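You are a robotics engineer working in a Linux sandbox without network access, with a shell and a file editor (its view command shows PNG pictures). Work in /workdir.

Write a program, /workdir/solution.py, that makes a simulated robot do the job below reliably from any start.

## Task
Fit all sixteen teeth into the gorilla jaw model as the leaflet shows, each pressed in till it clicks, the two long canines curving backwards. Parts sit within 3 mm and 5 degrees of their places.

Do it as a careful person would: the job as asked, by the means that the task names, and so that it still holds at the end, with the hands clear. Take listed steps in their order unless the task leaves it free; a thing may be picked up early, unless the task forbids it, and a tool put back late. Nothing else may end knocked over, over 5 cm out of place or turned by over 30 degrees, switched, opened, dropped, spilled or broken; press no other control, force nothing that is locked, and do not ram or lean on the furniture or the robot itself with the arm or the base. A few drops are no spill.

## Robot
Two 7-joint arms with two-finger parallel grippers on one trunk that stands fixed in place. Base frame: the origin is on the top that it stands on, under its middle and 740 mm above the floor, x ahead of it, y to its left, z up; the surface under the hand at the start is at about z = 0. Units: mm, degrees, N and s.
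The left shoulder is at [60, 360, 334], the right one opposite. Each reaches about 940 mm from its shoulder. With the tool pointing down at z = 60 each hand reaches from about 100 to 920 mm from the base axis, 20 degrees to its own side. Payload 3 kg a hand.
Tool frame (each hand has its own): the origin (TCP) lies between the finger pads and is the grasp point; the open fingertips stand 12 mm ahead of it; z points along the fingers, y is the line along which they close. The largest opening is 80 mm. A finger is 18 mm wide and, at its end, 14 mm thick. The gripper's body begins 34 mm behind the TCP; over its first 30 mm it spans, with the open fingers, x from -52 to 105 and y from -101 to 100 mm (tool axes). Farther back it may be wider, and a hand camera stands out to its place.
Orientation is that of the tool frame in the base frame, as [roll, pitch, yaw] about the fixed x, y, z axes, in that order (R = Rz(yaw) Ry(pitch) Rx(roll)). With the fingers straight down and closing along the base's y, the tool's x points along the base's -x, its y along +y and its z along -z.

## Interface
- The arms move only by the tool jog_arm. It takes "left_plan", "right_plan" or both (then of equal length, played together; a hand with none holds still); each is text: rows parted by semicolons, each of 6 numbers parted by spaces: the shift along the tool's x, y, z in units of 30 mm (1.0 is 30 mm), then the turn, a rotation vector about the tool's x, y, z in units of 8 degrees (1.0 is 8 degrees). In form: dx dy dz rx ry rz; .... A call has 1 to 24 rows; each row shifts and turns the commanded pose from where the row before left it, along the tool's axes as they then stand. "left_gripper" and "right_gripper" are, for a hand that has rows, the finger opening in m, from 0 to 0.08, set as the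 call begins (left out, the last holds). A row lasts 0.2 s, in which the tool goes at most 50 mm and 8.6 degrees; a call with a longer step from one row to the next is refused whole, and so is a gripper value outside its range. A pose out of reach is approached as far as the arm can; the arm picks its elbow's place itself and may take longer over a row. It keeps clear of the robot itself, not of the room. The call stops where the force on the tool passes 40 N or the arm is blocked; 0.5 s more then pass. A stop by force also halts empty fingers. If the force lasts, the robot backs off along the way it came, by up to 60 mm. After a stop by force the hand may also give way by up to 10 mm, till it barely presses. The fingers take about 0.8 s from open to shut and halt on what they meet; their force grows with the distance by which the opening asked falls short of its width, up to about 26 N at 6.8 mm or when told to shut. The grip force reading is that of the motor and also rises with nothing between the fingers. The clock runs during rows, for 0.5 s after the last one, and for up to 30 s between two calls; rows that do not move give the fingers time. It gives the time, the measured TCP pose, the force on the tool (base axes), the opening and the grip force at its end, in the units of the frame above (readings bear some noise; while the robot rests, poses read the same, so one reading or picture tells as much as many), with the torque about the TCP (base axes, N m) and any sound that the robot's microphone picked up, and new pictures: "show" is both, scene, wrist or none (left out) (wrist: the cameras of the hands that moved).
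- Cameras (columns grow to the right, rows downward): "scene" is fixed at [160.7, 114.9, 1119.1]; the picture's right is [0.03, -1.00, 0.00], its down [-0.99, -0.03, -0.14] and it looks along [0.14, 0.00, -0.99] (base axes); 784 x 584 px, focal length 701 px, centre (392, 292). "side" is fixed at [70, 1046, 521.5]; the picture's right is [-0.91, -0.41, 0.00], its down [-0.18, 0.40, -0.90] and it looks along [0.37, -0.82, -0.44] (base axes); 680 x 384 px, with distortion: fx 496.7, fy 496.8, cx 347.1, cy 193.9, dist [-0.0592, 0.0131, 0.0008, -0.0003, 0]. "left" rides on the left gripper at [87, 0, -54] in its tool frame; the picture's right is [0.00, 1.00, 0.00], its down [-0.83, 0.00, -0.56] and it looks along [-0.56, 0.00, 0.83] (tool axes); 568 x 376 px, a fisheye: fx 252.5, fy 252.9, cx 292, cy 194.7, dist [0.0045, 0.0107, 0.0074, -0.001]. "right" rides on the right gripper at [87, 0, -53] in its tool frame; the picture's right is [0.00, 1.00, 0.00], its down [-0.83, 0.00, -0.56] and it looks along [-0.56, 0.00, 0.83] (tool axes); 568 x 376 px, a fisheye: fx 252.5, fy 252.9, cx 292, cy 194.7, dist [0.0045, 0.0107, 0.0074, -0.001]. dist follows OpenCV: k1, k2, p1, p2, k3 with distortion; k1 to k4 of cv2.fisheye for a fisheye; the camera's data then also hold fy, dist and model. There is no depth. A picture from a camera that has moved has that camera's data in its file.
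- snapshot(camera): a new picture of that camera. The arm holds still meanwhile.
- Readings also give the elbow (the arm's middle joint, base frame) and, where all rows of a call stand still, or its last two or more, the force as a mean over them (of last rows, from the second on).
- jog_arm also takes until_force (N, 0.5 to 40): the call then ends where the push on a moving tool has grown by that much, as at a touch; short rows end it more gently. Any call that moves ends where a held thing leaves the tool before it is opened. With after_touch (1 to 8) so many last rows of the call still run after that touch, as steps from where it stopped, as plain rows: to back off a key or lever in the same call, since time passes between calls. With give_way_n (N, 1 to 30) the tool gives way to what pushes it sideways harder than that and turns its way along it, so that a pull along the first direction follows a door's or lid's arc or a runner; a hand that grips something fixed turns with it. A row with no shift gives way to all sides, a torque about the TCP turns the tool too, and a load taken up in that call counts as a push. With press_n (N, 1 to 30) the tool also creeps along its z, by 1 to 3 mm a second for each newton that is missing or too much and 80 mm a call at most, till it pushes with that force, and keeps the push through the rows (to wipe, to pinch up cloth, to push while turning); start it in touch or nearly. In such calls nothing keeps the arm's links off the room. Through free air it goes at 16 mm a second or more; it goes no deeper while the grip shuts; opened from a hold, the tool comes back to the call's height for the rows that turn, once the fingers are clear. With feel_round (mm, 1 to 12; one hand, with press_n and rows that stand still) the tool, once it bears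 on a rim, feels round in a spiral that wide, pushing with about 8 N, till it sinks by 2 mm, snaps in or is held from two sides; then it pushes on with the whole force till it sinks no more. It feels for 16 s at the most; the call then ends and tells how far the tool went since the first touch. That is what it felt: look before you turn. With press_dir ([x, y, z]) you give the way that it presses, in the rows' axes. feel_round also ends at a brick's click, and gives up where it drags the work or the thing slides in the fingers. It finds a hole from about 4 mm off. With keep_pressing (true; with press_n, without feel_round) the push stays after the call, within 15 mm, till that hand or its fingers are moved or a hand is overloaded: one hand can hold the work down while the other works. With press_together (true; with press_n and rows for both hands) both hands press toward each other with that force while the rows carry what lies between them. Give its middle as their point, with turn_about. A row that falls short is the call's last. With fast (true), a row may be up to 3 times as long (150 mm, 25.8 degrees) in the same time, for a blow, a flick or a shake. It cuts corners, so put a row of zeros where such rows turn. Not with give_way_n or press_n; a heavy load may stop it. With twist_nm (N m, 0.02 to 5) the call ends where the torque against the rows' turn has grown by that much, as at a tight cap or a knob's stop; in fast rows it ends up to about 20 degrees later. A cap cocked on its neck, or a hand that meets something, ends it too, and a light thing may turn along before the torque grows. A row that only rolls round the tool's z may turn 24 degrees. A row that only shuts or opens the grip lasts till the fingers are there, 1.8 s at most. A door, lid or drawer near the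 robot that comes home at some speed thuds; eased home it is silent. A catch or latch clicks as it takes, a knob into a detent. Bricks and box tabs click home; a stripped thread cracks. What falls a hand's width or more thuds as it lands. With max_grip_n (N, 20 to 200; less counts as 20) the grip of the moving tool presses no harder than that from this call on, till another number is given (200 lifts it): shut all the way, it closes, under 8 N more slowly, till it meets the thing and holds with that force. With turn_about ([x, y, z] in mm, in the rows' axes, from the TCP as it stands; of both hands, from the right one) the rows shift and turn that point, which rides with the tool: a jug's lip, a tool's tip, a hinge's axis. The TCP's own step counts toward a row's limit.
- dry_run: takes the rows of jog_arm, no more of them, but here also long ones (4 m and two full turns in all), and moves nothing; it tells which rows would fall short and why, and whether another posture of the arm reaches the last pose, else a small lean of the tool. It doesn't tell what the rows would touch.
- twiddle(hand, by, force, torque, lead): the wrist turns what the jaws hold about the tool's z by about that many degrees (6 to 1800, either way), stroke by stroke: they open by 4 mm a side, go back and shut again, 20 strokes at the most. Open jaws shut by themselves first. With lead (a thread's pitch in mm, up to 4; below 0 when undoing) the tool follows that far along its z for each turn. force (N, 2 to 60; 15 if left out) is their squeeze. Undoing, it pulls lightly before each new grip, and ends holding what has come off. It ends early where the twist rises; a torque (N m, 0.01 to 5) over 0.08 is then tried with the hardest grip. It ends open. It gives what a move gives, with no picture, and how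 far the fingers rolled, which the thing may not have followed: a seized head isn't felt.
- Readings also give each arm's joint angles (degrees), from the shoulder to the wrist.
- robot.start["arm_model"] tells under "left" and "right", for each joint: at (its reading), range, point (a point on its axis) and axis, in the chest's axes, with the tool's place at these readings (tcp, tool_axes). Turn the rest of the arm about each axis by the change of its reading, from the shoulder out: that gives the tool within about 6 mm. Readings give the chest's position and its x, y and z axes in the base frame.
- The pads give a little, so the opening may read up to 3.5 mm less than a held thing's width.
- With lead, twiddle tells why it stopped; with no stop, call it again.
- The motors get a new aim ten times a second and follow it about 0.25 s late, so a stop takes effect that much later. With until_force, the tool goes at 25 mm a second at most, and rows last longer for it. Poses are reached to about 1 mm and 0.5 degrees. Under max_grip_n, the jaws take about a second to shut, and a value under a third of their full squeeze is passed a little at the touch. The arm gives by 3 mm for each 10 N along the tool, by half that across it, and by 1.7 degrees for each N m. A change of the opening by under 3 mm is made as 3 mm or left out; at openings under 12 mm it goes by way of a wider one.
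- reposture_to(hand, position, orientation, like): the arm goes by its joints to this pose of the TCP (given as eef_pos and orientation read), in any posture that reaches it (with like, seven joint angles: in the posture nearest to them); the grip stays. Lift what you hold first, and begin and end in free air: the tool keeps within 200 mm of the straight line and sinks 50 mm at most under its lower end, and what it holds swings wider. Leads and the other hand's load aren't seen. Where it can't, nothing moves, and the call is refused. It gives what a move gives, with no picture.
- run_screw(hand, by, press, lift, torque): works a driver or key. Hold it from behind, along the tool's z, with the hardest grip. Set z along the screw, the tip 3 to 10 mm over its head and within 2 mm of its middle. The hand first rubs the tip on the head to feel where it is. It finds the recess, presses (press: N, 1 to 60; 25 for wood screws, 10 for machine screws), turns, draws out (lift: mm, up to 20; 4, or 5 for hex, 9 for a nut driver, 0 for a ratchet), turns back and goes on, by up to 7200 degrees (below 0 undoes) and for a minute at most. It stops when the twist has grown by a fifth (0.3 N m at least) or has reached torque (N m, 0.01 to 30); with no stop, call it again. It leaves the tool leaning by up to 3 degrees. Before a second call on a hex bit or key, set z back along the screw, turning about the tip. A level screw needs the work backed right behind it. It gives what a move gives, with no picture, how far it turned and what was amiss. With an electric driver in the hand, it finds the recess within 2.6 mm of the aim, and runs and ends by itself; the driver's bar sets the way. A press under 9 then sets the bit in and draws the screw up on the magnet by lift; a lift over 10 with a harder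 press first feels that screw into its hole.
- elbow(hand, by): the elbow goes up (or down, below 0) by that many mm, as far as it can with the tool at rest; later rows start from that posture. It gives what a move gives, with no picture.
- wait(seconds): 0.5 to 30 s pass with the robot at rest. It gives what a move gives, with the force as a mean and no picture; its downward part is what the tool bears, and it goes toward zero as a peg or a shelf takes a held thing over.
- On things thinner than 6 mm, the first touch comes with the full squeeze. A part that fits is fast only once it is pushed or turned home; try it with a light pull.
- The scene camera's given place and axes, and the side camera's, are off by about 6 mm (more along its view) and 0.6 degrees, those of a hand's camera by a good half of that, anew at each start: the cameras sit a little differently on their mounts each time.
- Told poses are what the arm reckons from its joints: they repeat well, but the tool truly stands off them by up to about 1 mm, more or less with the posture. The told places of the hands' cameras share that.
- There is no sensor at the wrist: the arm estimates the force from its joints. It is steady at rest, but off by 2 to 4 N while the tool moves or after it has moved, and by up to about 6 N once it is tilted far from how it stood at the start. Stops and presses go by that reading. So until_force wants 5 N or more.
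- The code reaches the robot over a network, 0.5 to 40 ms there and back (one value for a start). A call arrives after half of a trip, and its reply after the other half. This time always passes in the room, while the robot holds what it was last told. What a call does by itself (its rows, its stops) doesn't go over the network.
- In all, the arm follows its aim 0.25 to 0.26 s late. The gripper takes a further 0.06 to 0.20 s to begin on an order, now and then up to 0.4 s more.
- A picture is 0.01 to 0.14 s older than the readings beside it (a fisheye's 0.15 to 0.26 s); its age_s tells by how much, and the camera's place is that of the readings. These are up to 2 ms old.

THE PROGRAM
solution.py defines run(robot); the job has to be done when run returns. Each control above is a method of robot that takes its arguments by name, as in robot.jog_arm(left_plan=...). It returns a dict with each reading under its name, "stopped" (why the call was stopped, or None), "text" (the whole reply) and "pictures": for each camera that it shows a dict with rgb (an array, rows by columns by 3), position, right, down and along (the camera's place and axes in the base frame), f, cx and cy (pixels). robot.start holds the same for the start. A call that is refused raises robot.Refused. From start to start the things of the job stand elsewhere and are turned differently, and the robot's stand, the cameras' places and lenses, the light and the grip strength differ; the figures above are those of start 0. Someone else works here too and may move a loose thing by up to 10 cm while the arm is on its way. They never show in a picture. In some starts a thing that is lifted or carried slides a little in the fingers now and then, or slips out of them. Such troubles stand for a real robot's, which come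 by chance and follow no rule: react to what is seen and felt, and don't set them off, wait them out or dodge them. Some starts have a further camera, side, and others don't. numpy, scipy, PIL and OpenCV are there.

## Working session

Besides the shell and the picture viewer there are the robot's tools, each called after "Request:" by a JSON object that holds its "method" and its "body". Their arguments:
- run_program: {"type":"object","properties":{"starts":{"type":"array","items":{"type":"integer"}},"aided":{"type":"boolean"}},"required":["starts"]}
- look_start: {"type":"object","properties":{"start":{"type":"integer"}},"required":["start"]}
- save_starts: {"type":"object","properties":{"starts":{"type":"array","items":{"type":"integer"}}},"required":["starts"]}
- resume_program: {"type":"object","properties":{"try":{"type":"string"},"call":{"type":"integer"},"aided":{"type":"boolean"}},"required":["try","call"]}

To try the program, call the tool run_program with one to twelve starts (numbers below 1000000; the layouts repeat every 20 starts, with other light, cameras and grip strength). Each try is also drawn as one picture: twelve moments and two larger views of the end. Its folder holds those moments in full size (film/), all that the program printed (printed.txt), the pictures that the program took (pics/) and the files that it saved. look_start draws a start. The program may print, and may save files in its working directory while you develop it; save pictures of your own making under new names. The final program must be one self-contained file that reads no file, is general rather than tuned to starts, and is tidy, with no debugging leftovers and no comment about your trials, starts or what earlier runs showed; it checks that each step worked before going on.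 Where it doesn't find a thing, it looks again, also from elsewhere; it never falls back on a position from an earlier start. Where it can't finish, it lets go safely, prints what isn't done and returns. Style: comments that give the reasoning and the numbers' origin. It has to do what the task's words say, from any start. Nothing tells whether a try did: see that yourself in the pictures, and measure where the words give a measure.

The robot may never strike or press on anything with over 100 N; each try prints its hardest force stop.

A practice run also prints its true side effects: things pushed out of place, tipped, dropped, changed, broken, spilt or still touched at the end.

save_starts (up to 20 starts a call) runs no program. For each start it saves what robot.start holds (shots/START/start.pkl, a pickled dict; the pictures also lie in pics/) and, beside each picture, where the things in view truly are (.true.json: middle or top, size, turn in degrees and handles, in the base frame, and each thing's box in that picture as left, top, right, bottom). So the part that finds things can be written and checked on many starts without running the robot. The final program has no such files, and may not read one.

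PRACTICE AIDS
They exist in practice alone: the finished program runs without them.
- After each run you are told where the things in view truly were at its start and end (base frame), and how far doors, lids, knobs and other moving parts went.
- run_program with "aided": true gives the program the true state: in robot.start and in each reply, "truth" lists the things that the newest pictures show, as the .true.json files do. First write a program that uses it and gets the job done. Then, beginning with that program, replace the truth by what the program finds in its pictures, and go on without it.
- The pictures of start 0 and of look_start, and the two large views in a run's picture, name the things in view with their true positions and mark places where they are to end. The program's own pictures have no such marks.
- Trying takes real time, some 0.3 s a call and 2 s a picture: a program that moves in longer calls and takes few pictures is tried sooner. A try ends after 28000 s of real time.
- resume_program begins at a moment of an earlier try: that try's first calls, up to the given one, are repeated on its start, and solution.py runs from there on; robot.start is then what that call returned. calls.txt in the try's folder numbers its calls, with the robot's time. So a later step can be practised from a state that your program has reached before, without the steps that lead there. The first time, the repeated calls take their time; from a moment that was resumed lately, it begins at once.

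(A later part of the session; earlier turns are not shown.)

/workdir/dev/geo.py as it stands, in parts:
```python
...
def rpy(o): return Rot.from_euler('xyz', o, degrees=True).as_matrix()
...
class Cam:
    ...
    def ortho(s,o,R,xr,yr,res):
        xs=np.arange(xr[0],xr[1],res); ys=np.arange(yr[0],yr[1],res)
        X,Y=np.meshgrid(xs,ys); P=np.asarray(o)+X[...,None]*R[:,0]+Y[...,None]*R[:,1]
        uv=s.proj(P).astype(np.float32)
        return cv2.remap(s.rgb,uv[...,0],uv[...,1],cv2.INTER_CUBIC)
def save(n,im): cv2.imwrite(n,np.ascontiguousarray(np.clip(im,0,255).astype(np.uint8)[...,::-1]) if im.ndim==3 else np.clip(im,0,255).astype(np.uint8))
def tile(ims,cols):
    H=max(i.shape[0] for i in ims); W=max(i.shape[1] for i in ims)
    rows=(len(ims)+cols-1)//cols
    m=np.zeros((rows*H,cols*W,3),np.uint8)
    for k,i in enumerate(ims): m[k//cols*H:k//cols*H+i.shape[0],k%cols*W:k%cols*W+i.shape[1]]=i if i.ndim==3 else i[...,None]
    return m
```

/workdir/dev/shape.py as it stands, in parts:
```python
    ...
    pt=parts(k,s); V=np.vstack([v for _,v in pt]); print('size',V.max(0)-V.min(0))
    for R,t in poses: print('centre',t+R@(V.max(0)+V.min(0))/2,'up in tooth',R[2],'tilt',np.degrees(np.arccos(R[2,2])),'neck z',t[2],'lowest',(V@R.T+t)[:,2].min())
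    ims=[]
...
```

Request:
{"method": "run_program", "body": {"starts": [0]}}

```text
start 0: the program ran to its end; ended at 121 s after 83 calls; force stops 0; side effects: none; picture: runs/004_start0/film.png
truly, at the start (base frame, mm): gorilla jaw model middle [263.0, 138.0, 47.0], turned 99.0 degrees; molar tooth middle [323.0, 343.0, 11.0], turned 59.0 degrees; incisor tooth middle [472.0, 367.0, 7.0], turned 156.0 degrees; canine tooth middle [468.0, 590.0, 11.0], turned 41.0 degrees; premolar tooth middle [476.0, 393.0, 10.0], turned 3.0 degrees; molar tooth middle [302.0, 430.0, 12.0], turned 6.0 degrees; incisor tooth middle [530.0, 376.0, 9.0], turned 90.0 degrees; molar tooth middle [339.0, 498.0, 12.0], turned -173.0 degrees; premolar tooth middle [511.0, 264.0, 10.0], turned 136.0 degrees; molar tooth middle [335.0, -188.0, 11.0], turned -134.0 degrees; premolar tooth middle [277.0, -150.0, 10.0], turned 123.0 degrees; incisor tooth middle [319.0, -27.0, 7.0], turned 150.0 degrees; molar tooth middle [524.0, -125.0, 11.0], turned -16.0 degrees; premolar tooth middle [515.0, -202.0, 10.0], turned -57.0 degrees; canine tooth middle [455.0, 91.0, 11.0], turned 175.0 degrees; molar tooth middle [533.0, 44.0, 11.0], turned 162.0 degrees
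truly, at the end (base frame, mm): gorilla jaw model middle [263.0, 138.0, 47.0], turned 99.0 degrees; molar tooth middle [323.0, 343.0, 11.0], turned 59.0 degrees; incisor tooth middle [472.0, 367.0, 7.0], turned 156.0 degrees; canine tooth middle [468.0, 590.0, 11.0], turned 41.0 degrees; premolar tooth middle [476.0, 393.0, 10.0], turned 3.0 degrees; molar tooth middle [302.0, 430.0, 12.0], turned 6.0 degrees; incisor tooth middle [530.0, 376.0, 9.0], turned 90.0 degrees; molar tooth middle [339.0, 498.0, 12.0], turned -173.0 degrees; premolar tooth middle [511.0, 264.0, 10.0], turned 136.0 degrees; molar tooth middle [335.0, -188.0, 11.0], turned -134.0 degrees; premolar tooth middle [277.0, -150.0, 10.0], turned 123.0 degrees; incisor tooth middle [319.0, -27.0, 7.0], turned 150.0 degrees; molar tooth middle [524.0, -125.0, 11.0], turned -16.0 degrees; premolar tooth middle [515.0, -202.0, 10.0], turned -57.0 degrees; canine tooth middle [455.0, 91.0, 11.0], turned 175.0 degrees; molar tooth middle [533.0, 44.0, 11.0], turned 162.0 degrees
. -420.    4.] err [ 0.1 -0.3 19.4] [0.  0.3 0.2] F [1.6, 1.3, 0.7] gap 40.0 q [71.6, 52.6, -54.2, 146.1, 16.2, 16.6, 98.2]
TOUCH -40 40 [480.1, -420.3, 23.4] [1.6, 1.3, 0.7] [-0.03, 0.07, 0.06] stopped in row 17 (right hand): the force on the tool changed by as much as was asked; the commanded pose now lies on the row's line, as far along as the tool got
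   rest [480.1, -420.4, 23.5] [1.5, 1.3, 0.8] [-0.01, 0.08, 0.07]
[ 34.   1.   9. 139.  -0.  40.  43.] True 35.46787205879923
right go [420. -30. 200.] err [-0.6  0.   0.2] [0.3 0.  0.3] F [0.9, -0.6, -2.0] gap 40.0 q [36.3, 1.4, 6.3, 138.4, -0.6, 40.4, 43.4]
right go [420. -30. 200.] err [-0.6  0.1 -0.6] [-0.2  0.  -0.2] F [0.7, -1.1, 0.0] gap 80.0 q [36.2, 1.4, 6.3, 138.7, 0.0, 39.8, 42.4]
[ 34.   1.   9. 139.  -0.  40.  43.] True 35.46787205879923
right go [420. -30. 200.] err [-0.5  0.3 -0.3] [0.2 0.  0.3] F [1.4, -1.1, -1.8] gap 80.0 q [36.2, 1.5, 6.3, 138.4, -0.5, 40.3, 43.2]
[  36.  -28.  -21.  156.   50.   47. -108.] True 18.05168964934947
left go [420.  166.1 307. ] err [-0.2 -0.1  0. ] [-0.1 -0.3  0.3] F [1.0, 1.6, -0.6] gap 80.0 q [34.9, -27.6, -19.6, 156.0, 50.7, 47.7, -108.6]
[ 30.   1.  12. 139.  -0.  40. -47.] True 35.45381042765513
right go [420. -30. 200.] err [-0.1 -0.8  0.6] [ 0.2 -0.4  0. ] F [1.8, -0.2, -0.2] gap 80.0 q [33.8, 1.1, 8.6, 138.9, 0.0, 39.6, -47.6]
[  36.  -28.  -21.  156.   50.   47. -108.] True 18.05168964934947
left go [420.  166.1 307. ] err [-0.1 -0.2  0.1] [0.2 0.  0.1] F [1.0, 1.0, 0.3] gap 80.0 q [34.7, -27.5, -19.4, 155.8, 50.3, 48.0, -107.9]
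[ 48.   1.  -5. 139.   0.  40. 119.] False 0.0
right go [420. -30. 200.] err [ 0.1  0.4 -0.4] [0.3 0.1 0.1] F [1.9, 0.6, -1.4] gap 80.0 q [128.2, 25.1, -85.8, 136.4, 35.3, 47.6, 107.4]
[  36.  -28.  -21.  156.   50.   47. -108.] True 18.05168964934947
left go [420.  166.1 307. ] err [-0.2 -0.2  0. ] [0.1 0.  0. ] F [1.1, 0.9, 0.3] gap 80.0 q [34.7, -27.5, -19.4, 155.8, 50.3, 48.0, -107.9]
[ 30.   1.  12. 139.  -0.  40. -47.] True 35.45381042765513
right go [420. -30. 200.] err [ 0.1  0.2 -0.2] [ 0.3  0.3 -0.3] F [1.1, -1.5, -0.4] gap 80.0 q [35.7, 1.4, 6.9, 138.6, -0.9, 40.0, -47.0]
right go [420. -30. 200.] err [-0.4 -0.4  0.8] [-0.2 -0.2  0.2] F [3.0, -0.8, -1.8] gap 19.8 q [35.6, 1.2, 6.9, 138.6, 0.2, 40.1, -47.5]
[  52.  -13.  -19.  150.   71.   35. -115.] True 23.862059123608248
left go [420.   57.8 257.9] err [-0.7  0.  -0.1] [-0.1 -0.4 -0.3] F [0.3, 1.8, 0.3] gap 80.0 q [50.1, -12.5, -16.9, 150.2, 71.5, 35.9, -115.4]
```

```bash
cd /workdir/dev; grep -A1 TOUCH ../runs/004_start0/printed.txt | cut -c1-150; cat > t5.py <<'EOF'
from geo import *
L=pickle.load(open('../runs/004_start0/log.pkl','rb')); CP,V0=pickle.load(open('cal003.pkl','rb'))
corr=np.array([CP['c%d'%i] for i in range(6)])
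ims=[]
for i,d in enumerate([d for d in L if d['cam']=='left']):
    c=Cam(d['pic'],corr); R=rpy(d['read']['right_orientation']); p=np.array(d['read']['right_eef_pos'])
    B=R[:,[0,2,1]] if i==0 else R[:,[1,2,0]]
    im=c.ortho(p,B,(-125,125),(-190,25),1/3.6) if i<3 else c.ortho(p,B,(-62.5,62.5),(-82.5,25),1/7.2)
    s,o=(3.6,(125,190)) if i<3 else (7.2,(62.5,82.5))
    for a in range(-200,200,10 if i==3 else 20):
        for b in range(-200,200,10 if i==3 else 20): cv2.circle(im,(int((a+o[0])*s),int((b+o[1])*s)),2 if a and b else 3,(255,0,0) if a and b else (255,255,0),-1)
    ims.append(im)
save('../v/a.png',tile(ims,2))
EOF
python3 t5.py
```

```text
TOUCH 0 80 [480.8, -420.0, 12.9] [1.4, 0.4, -1.1] [-0.05, 0.1, -0.16] stopped in row 22 (right hand): the force on the tool changed by as much as was 
   rest [479.8, -419.8, 13.0] [2.6, 0.4, -1.2] [0.0, 0.21, -0.13]
--
TOUCH 0 0 [480.9, -419.7, 12.7] [0.5, 1.1, 0.7] [-0.13, -0.04, -0.11] stopped in row 22 (right hand): the force on the tool changed by as much as was 
   rest [479.9, -419.8, 12.8] [0.4, 0.3, 0.1] [-0.12, 0.08, -0.11]
--
TOUCH 20 40 [480.0, -419.6, 15.0] [3.3, -1.3, 0.2] [0.19, 0.31, -0.05] stopped in row 21 (right hand): the force on the tool changed by as much as was
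   rest [479.9, -419.6, 15.0] [3.4, -1.6, -0.4] [0.19, 0.3, -0.05]
--
TOUCH 35 40 [480.1, -418.6, 15.7] [2.3, -2.6, 1.2] [0.22, 0.2, -0.07] stopped in row 21 (right hand): the force on the tool changed by as much as was 
   rest [480.1, -418.6, 15.7] [2.3, -2.5, 0.8] [0.2, 0.2, -0.06]
--
TOUCH 45 40 [480.5, -420.0, 15.6] [2.6, -3.4, 1.4] [0.26, 0.18, 0.01] stopped in row 21 (right hand): the force on the tool changed by as much as was 
   rest [480.5, -420.0, 15.6] [2.7, -3.5, 1.1] [0.26, 0.19, 0.02]
--
TOUCH 55 40 [479.7, -421.2, 17.0] [3.5, -3.6, 0.5] [0.26, 0.27, 0.16] stopped in row 21 (right hand): the force on the tool changed by as much as was 
   rest [479.7, -421.1, 17.0] [3.5, -3.8, 0.5] [0.27, 0.28, 0.14]
--
TOUCH -20 40 [479.0, -420.6, 15.3] [1.8, 1.4, 0.5] [-0.12, 0.2, 0.04] stopped in row 20 (right hand): the force on the tool changed by as much as was 
   rest [479.1, -420.6, 15.3] [1.6, 1.2, 0.3] [-0.12, 0.21, 0.03]
--
TOUCH -30 40 [481.0, -419.0, 15.5] [1.1, 0.5, 0.5] [-0.08, 0.07, 0.1] stopped in row 21 (right hand): the force on the tool changed by as much as was 
   rest [481.0, -419.0, 15.5] [1.2, 0.4, 0.5] [-0.08, 0.08, 0.1]
--
TOUCH -40 40 [480.1, -420.3, 23.4] [1.6, 1.3, 0.7] [-0.03, 0.07, 0.06] stopped in row 17 (right hand): the force on the tool changed by as much as was
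   rest [480.1, -420.4, 23.5] [1.5, 1.3, 0.8] [-0.01, 0.08, 0.07]
```

View /workdir/v/a.png

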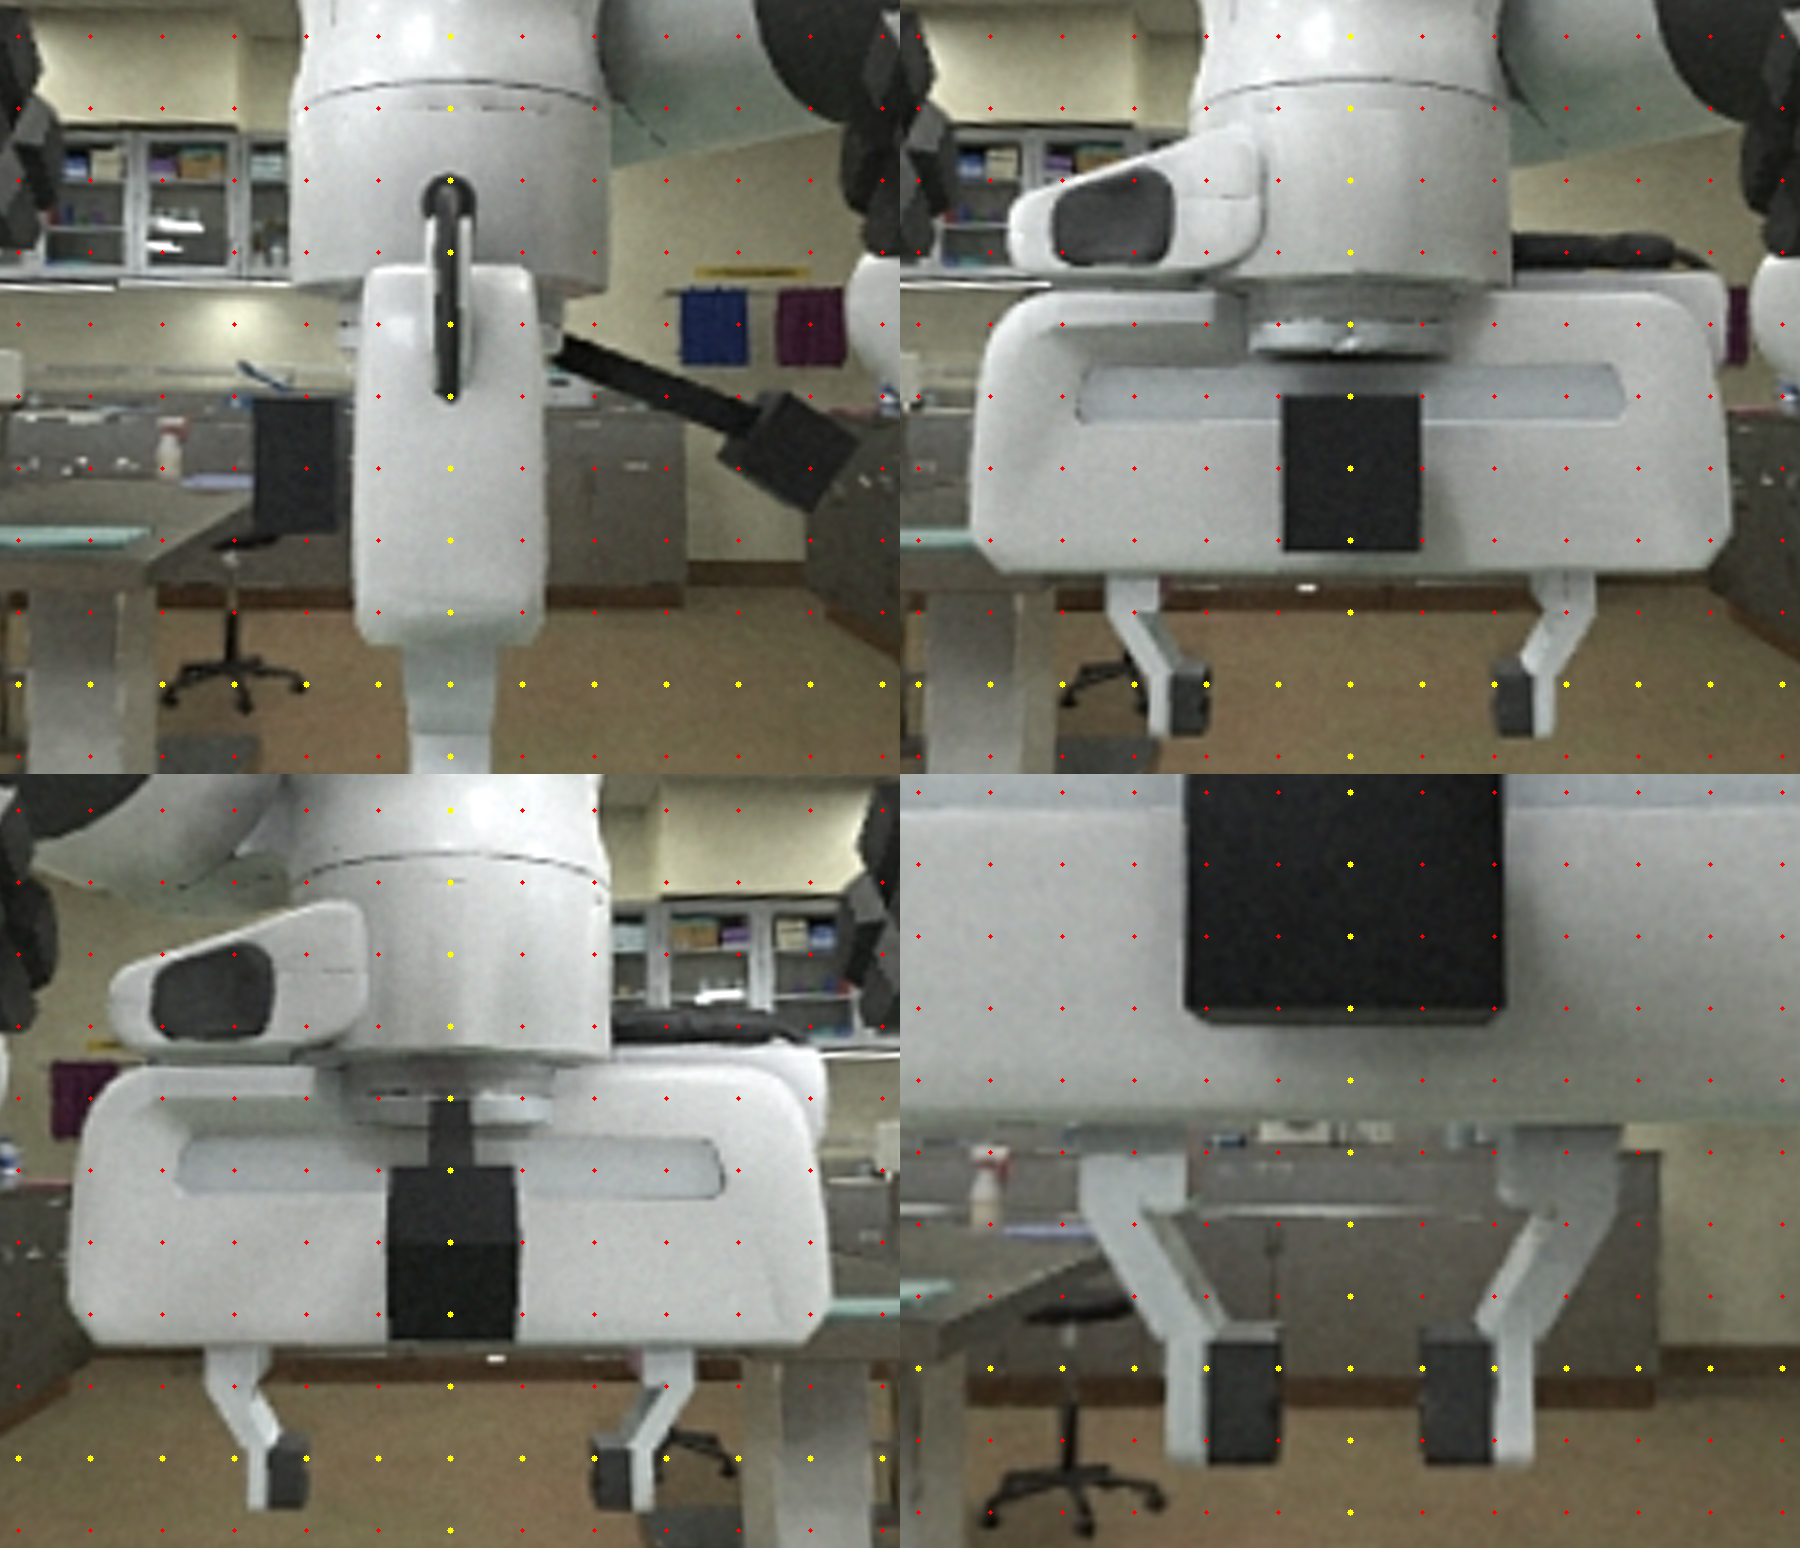

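```bash
cd /workdir/dev; sed -i "s/^    for R,t in poses: print('centre'/    for R,t in poses: print('POSE',k,t.round(1).tolist(),Rot.from_matrix(R).as_euler('ZXZ',degrees=True).round(1).tolist())\n&/" shape.py; python3 shape.py mpic | grep POSE
```

```text
POSE m [340.0, 498.1, 11.5] [-173.4, 69.4, -0.1]
POSE m [534.2, 44.2, 11.0] [71.0, 65.0, 90.1]
POSE p [510.8, 264.4, 9.5] [136.1, 77.9, -2.1]
POSE i [528.8, 376.3, 7.7] [90.6, 93.7, 2.6]
POSE i [318.6, -25.0, 5.9] [38.6, 86.3, 91.7]
POSE c [458.2, 587.9, 12.0] [103.1, 95.5, 86.7]
```

```bash
cd /workdir; ls; ls dev v runs; cat dev/xlib.py; cat dev/kin.py; cat dev/geo.py
```

```text
dev
pics
runs
shots
solution.py
start0
v
dev:
cal003.pkl
cal1.py
e1.py
e2.py
e3.py
geo.py
kin.py
mont.py
shape.py
shape_c.pkl
shape_i.pkl
shape_m.pkl
shape_p.pkl
t1.py
t2.py
t3.py
t4.py
t5.py
xlib.py

runs:
002_start0
003_start0
004_start0

v:
a.png
b.png
c.png
d.png
m0.png
m1.png
m2.png
m3.png
import numpy as np, cv2, pickle, time, math
from scipy.spatial.transform import Rotation as Rot
def rpy(o): return Rot.from_euler('xyz', o, degrees=True).as_matrix()
def rv(v): return Rot.from_rotvec(np.radians(np.asarray(v,float))).as_matrix()
def Rz(a): return rv([0,0,a])
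def Ry(a): return rv([0,a,0])
def Rx(a): return rv([a,0,0])
DOWN=np.diag([-1.,1,-1])
class X:
    def __init__(s,robot):
        s.r=robot; s.last=robot.start; s.log=[]; s.n=0
    def pose(s,h):
        return np.array(s.last[h+'_eef_pos'],float), rpy(s.last[h+'_orientation'])
    def rows(s,p,R,p1,R1,mm=40,deg=8):
        w=Rot.from_matrix(R.T@R1).as_rotvec(degrees=True)
        n=max(1,int(np.ceil(max(np.linalg.norm(p1-p)/mm,np.linalg.norm(w)/deg))))
        out=[]
        for i in range(n):
            d=R.T@((p1-p)/n); out.append(np.r_[d/30,w/n/8]); R=R@rv(w/n)
        return out
    def jog(s,h,rows,grip=None,**k):
        for i in range(0,len(rows),24):
            a={h+'_plan':';'.join(' '.join('%.5f'%x for x in r) for r in rows[i:i+24])}
            if grip is not None: a[h+'_gripper']=grip/1000
            s.last=s.r.jog_arm(**a,**k)
            if s.last['stopped']: print('STOP',s.last['stopped']); break
        return s.last
    def go(s,h,p1,R1,grip=None,mm=40,deg=8,quiet=False,**k):
        p1=np.array(p1,float)
        p,R=s.pose(h)
        s.jog(h,s.rows(p,R,p1,R1,mm,deg),grip,**k)
        p,R=s.pose(h)
        if not quiet: print(h,'go',p1.round(1),'err',(p-p1).round(1),Rot.from_matrix(R1.T@R).as_rotvec(degrees=True).round(1),'F',s.last[h+'_contact_force'],'gap',s.last[h+'_finger_gap'],'q',s.last[h+'_joint angles'])
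        return s.last
    def snap(s,c,tag=''):
        r=s.r.snapshot(camera=c)
        pic=r['pictures'][c]
        d=dict(cam=c,tag=tag,pic=pic,read={k:v for k,v in s.last.items() if k not in('pictures','text')},truth=r.get('truth'))
        s.log.append(d)
        return pic
    def save(s,name='log.pkl'):
        pickle.dump(s.log,open(name,'wb'))
def cam_look(target,az,el,dist,roll=0):
    "tool pose that puts the camera at dist from target, looking with azimuth az, depression el"
    a=np.radians(az); e=np.radians(el)
    along=np.array([np.cos(a)*np.cos(e),np.sin(a)*np.cos(e),-np.sin(e)])
    R=Rz(az)@Ry(el-55.9)@DOWN
    c=np.array(target,float)-dist*along
    return c-R@np.array([87,0,-54.]),R
class Kin:
    def __init__(s,start,h):
        m=start['arm_model'][h]; C=np.array(start['chest axes']).T; c=np.array(start['chest position'])
        s.q0=np.array(m['at']); s.lo,s.hi=np.array(m['range']).T
        s.pt=np.array(m['point'])@C.T+c; a=np.array(m['axis'])@C.T; s.ax=a/np.linalg.norm(a,axis=1)[:,None]
        s.tcp=C@m['tcp']+c; s.R=Rot.from_matrix(C@np.array(m['tool_axes']).T).as_matrix()
        s.K=np.array([[[0,-z,y],[z,0,-x],[-y,x,0]] for x,y,z in s.ax]); s.K2=s.K@s.K
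    def fk(s,q):
        d=np.radians(q-s.q0); E=np.eye(3)+np.sin(d)[:,None,None]*s.K+(1-np.cos(d))[:,None,None]*s.K2
        R=np.eye(3); t=np.zeros(3); P=np.empty((7,3)); A=np.empty((7,3))
        for i in range(7):
            P[i]=R@s.pt[i]+t; A[i]=R@s.ax[i]
            R=R@E[i]; t=P[i]-R@s.pt[i]
        return R@s.tcp+t,R@s.R,P,A
    def ik(s,p,R,q,it=30):
        q=np.array(q,float); mid=(s.lo+s.hi)/2; half=(s.hi-s.lo)/2
        for _ in range(it):
            p0,R0,P,A=s.fk(q)
            e=np.r_[(p-p0)/300,cv2.Rodrigues(R@R0.T)[0][:,0]]
            J=np.vstack([np.cross(A,p0-P).T/300,A.T])
            Ji=J.T@np.linalg.inv(J@J.T+1e-3*np.eye(6))
            u=(q-mid)/half; g=-0.3*u**5
            dq=np.degrees(Ji@e+g-Ji@(J@g))
            dq*=min(1,25/(abs(dq).max()+1e-9)); q=np.clip(q+dq,s.lo,s.hi)
            if abs(e).max()<2e-3 and abs(dq).max()<0.5: break
        return q,abs(e).max()<5e-3,min((q-s.lo).min(),(s.hi-q).min())
import numpy as np, cv2, pickle
from scipy.spatial.transform import Rotation as Rot
np.set_printoptions(precision=3,suppress=True,linewidth=200)
def rpy(o): return Rot.from_euler('xyz', o, degrees=True).as_matrix()
def rv(v): return Rot.from_rotvec(np.radians(np.asarray(v,float))).as_matrix()
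def Rz(a): return rv([0,0,a])
def Ry(a): return rv([0,a,0])
def Rx(a): return rv([a,0,0])
class Cam:
    def __init__(s,pic,corr=None):
        s.pic=pic; s.rgb=pic['rgb']
        s.R0=Rot.from_matrix(np.array([pic['right'],pic['down'],pic['along']]).T).as_matrix(); s.p0=np.array(pic['position'],float)
        s.set(np.zeros(6) if corr is None else corr)
        s.f=np.array([pic['f'],pic.get('fy',pic['f'])]); s.c=np.array([pic['cx'],pic['cy']]); s.k=pic.get('dist'); s.model=pic.get('model')
    def set(s,c):
        s.p=s.p0+s.R0@c[:3]; s.R=s.R0@rv(c[3:6])
    def proj(s,P):
        q=(np.asarray(P,float)-s.p)@s.R
        if s.model=='fisheye':
            r=np.hypot(q[...,0],q[...,1])+1e-9; t=np.arctan2(r,q[...,2]); t2=t*t; k=s.k
            d=t*(1+t2*(k[0]+t2*(k[1]+t2*(k[2]+t2*k[3]))))
            return q[...,:2]*(d/r)[...,None]*s.f+s.c
        return q[...,:2]/q[...,2:]*s.f+s.c
    def ray(s,uv):
        m=(np.asarray(uv,float)-s.c)/s.f
        if s.model=='fisheye':
            d=np.hypot(m[...,0],m[...,1])+1e-9; t=d.copy(); k=s.k
            for _ in range(8):
                t2=t*t; t=d/(1+t2*(k[0]+t2*(k[1]+t2*(k[2]+t2*k[3]))))
            q=np.concatenate([m*(np.sin(t)/d)[...,None],np.cos(t)[...,None]],-1)
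        else:
            q=np.concatenate([m,np.ones(m.shape[:-1]+(1,))],-1); q/=np.linalg.norm(q,axis=-1,keepdims=True)
        return q@s.R.T
    def at(s,uv,z):
        d=s.ray(uv); return s.p+d*((z-s.p[2])/d[...,2])[...,None]
    def ortho(s,o,R,xr,yr,res):
        xs=np.arange(xr[0],xr[1],res); ys=np.arange(yr[0],yr[1],res)
        X,Y=np.meshgrid(xs,ys); P=np.asarray(o)+X[...,None]*R[:,0]+Y[...,None]*R[:,1]
        uv=s.proj(P).astype(np.float32)
        return cv2.remap(s.rgb,uv[...,0],uv[...,1],cv2.INTER_CUBIC)
def save(n,im): cv2.imwrite(n,np.ascontiguousarray(np.clip(im,0,255).astype(np.uint8)[...,::-1]) if im.ndim==3 else np.clip(im,0,255).astype(np.uint8))
def tile(ims,cols):
    H=max(i.shape[0] for i in ims); W=max(i.shape[1] for i in ims)
    rows=(len(ims)+cols-1)//cols
    m=np.zeros((rows*H,cols*W,3),np.uint8)
    for k,i in enumerate(ims): m[k//cols*H:k//cols*H+i.shape[0],k%cols*W:k%cols*W+i.shape[1]]=i if i.ndim==3 else i[...,None]
    return m
```

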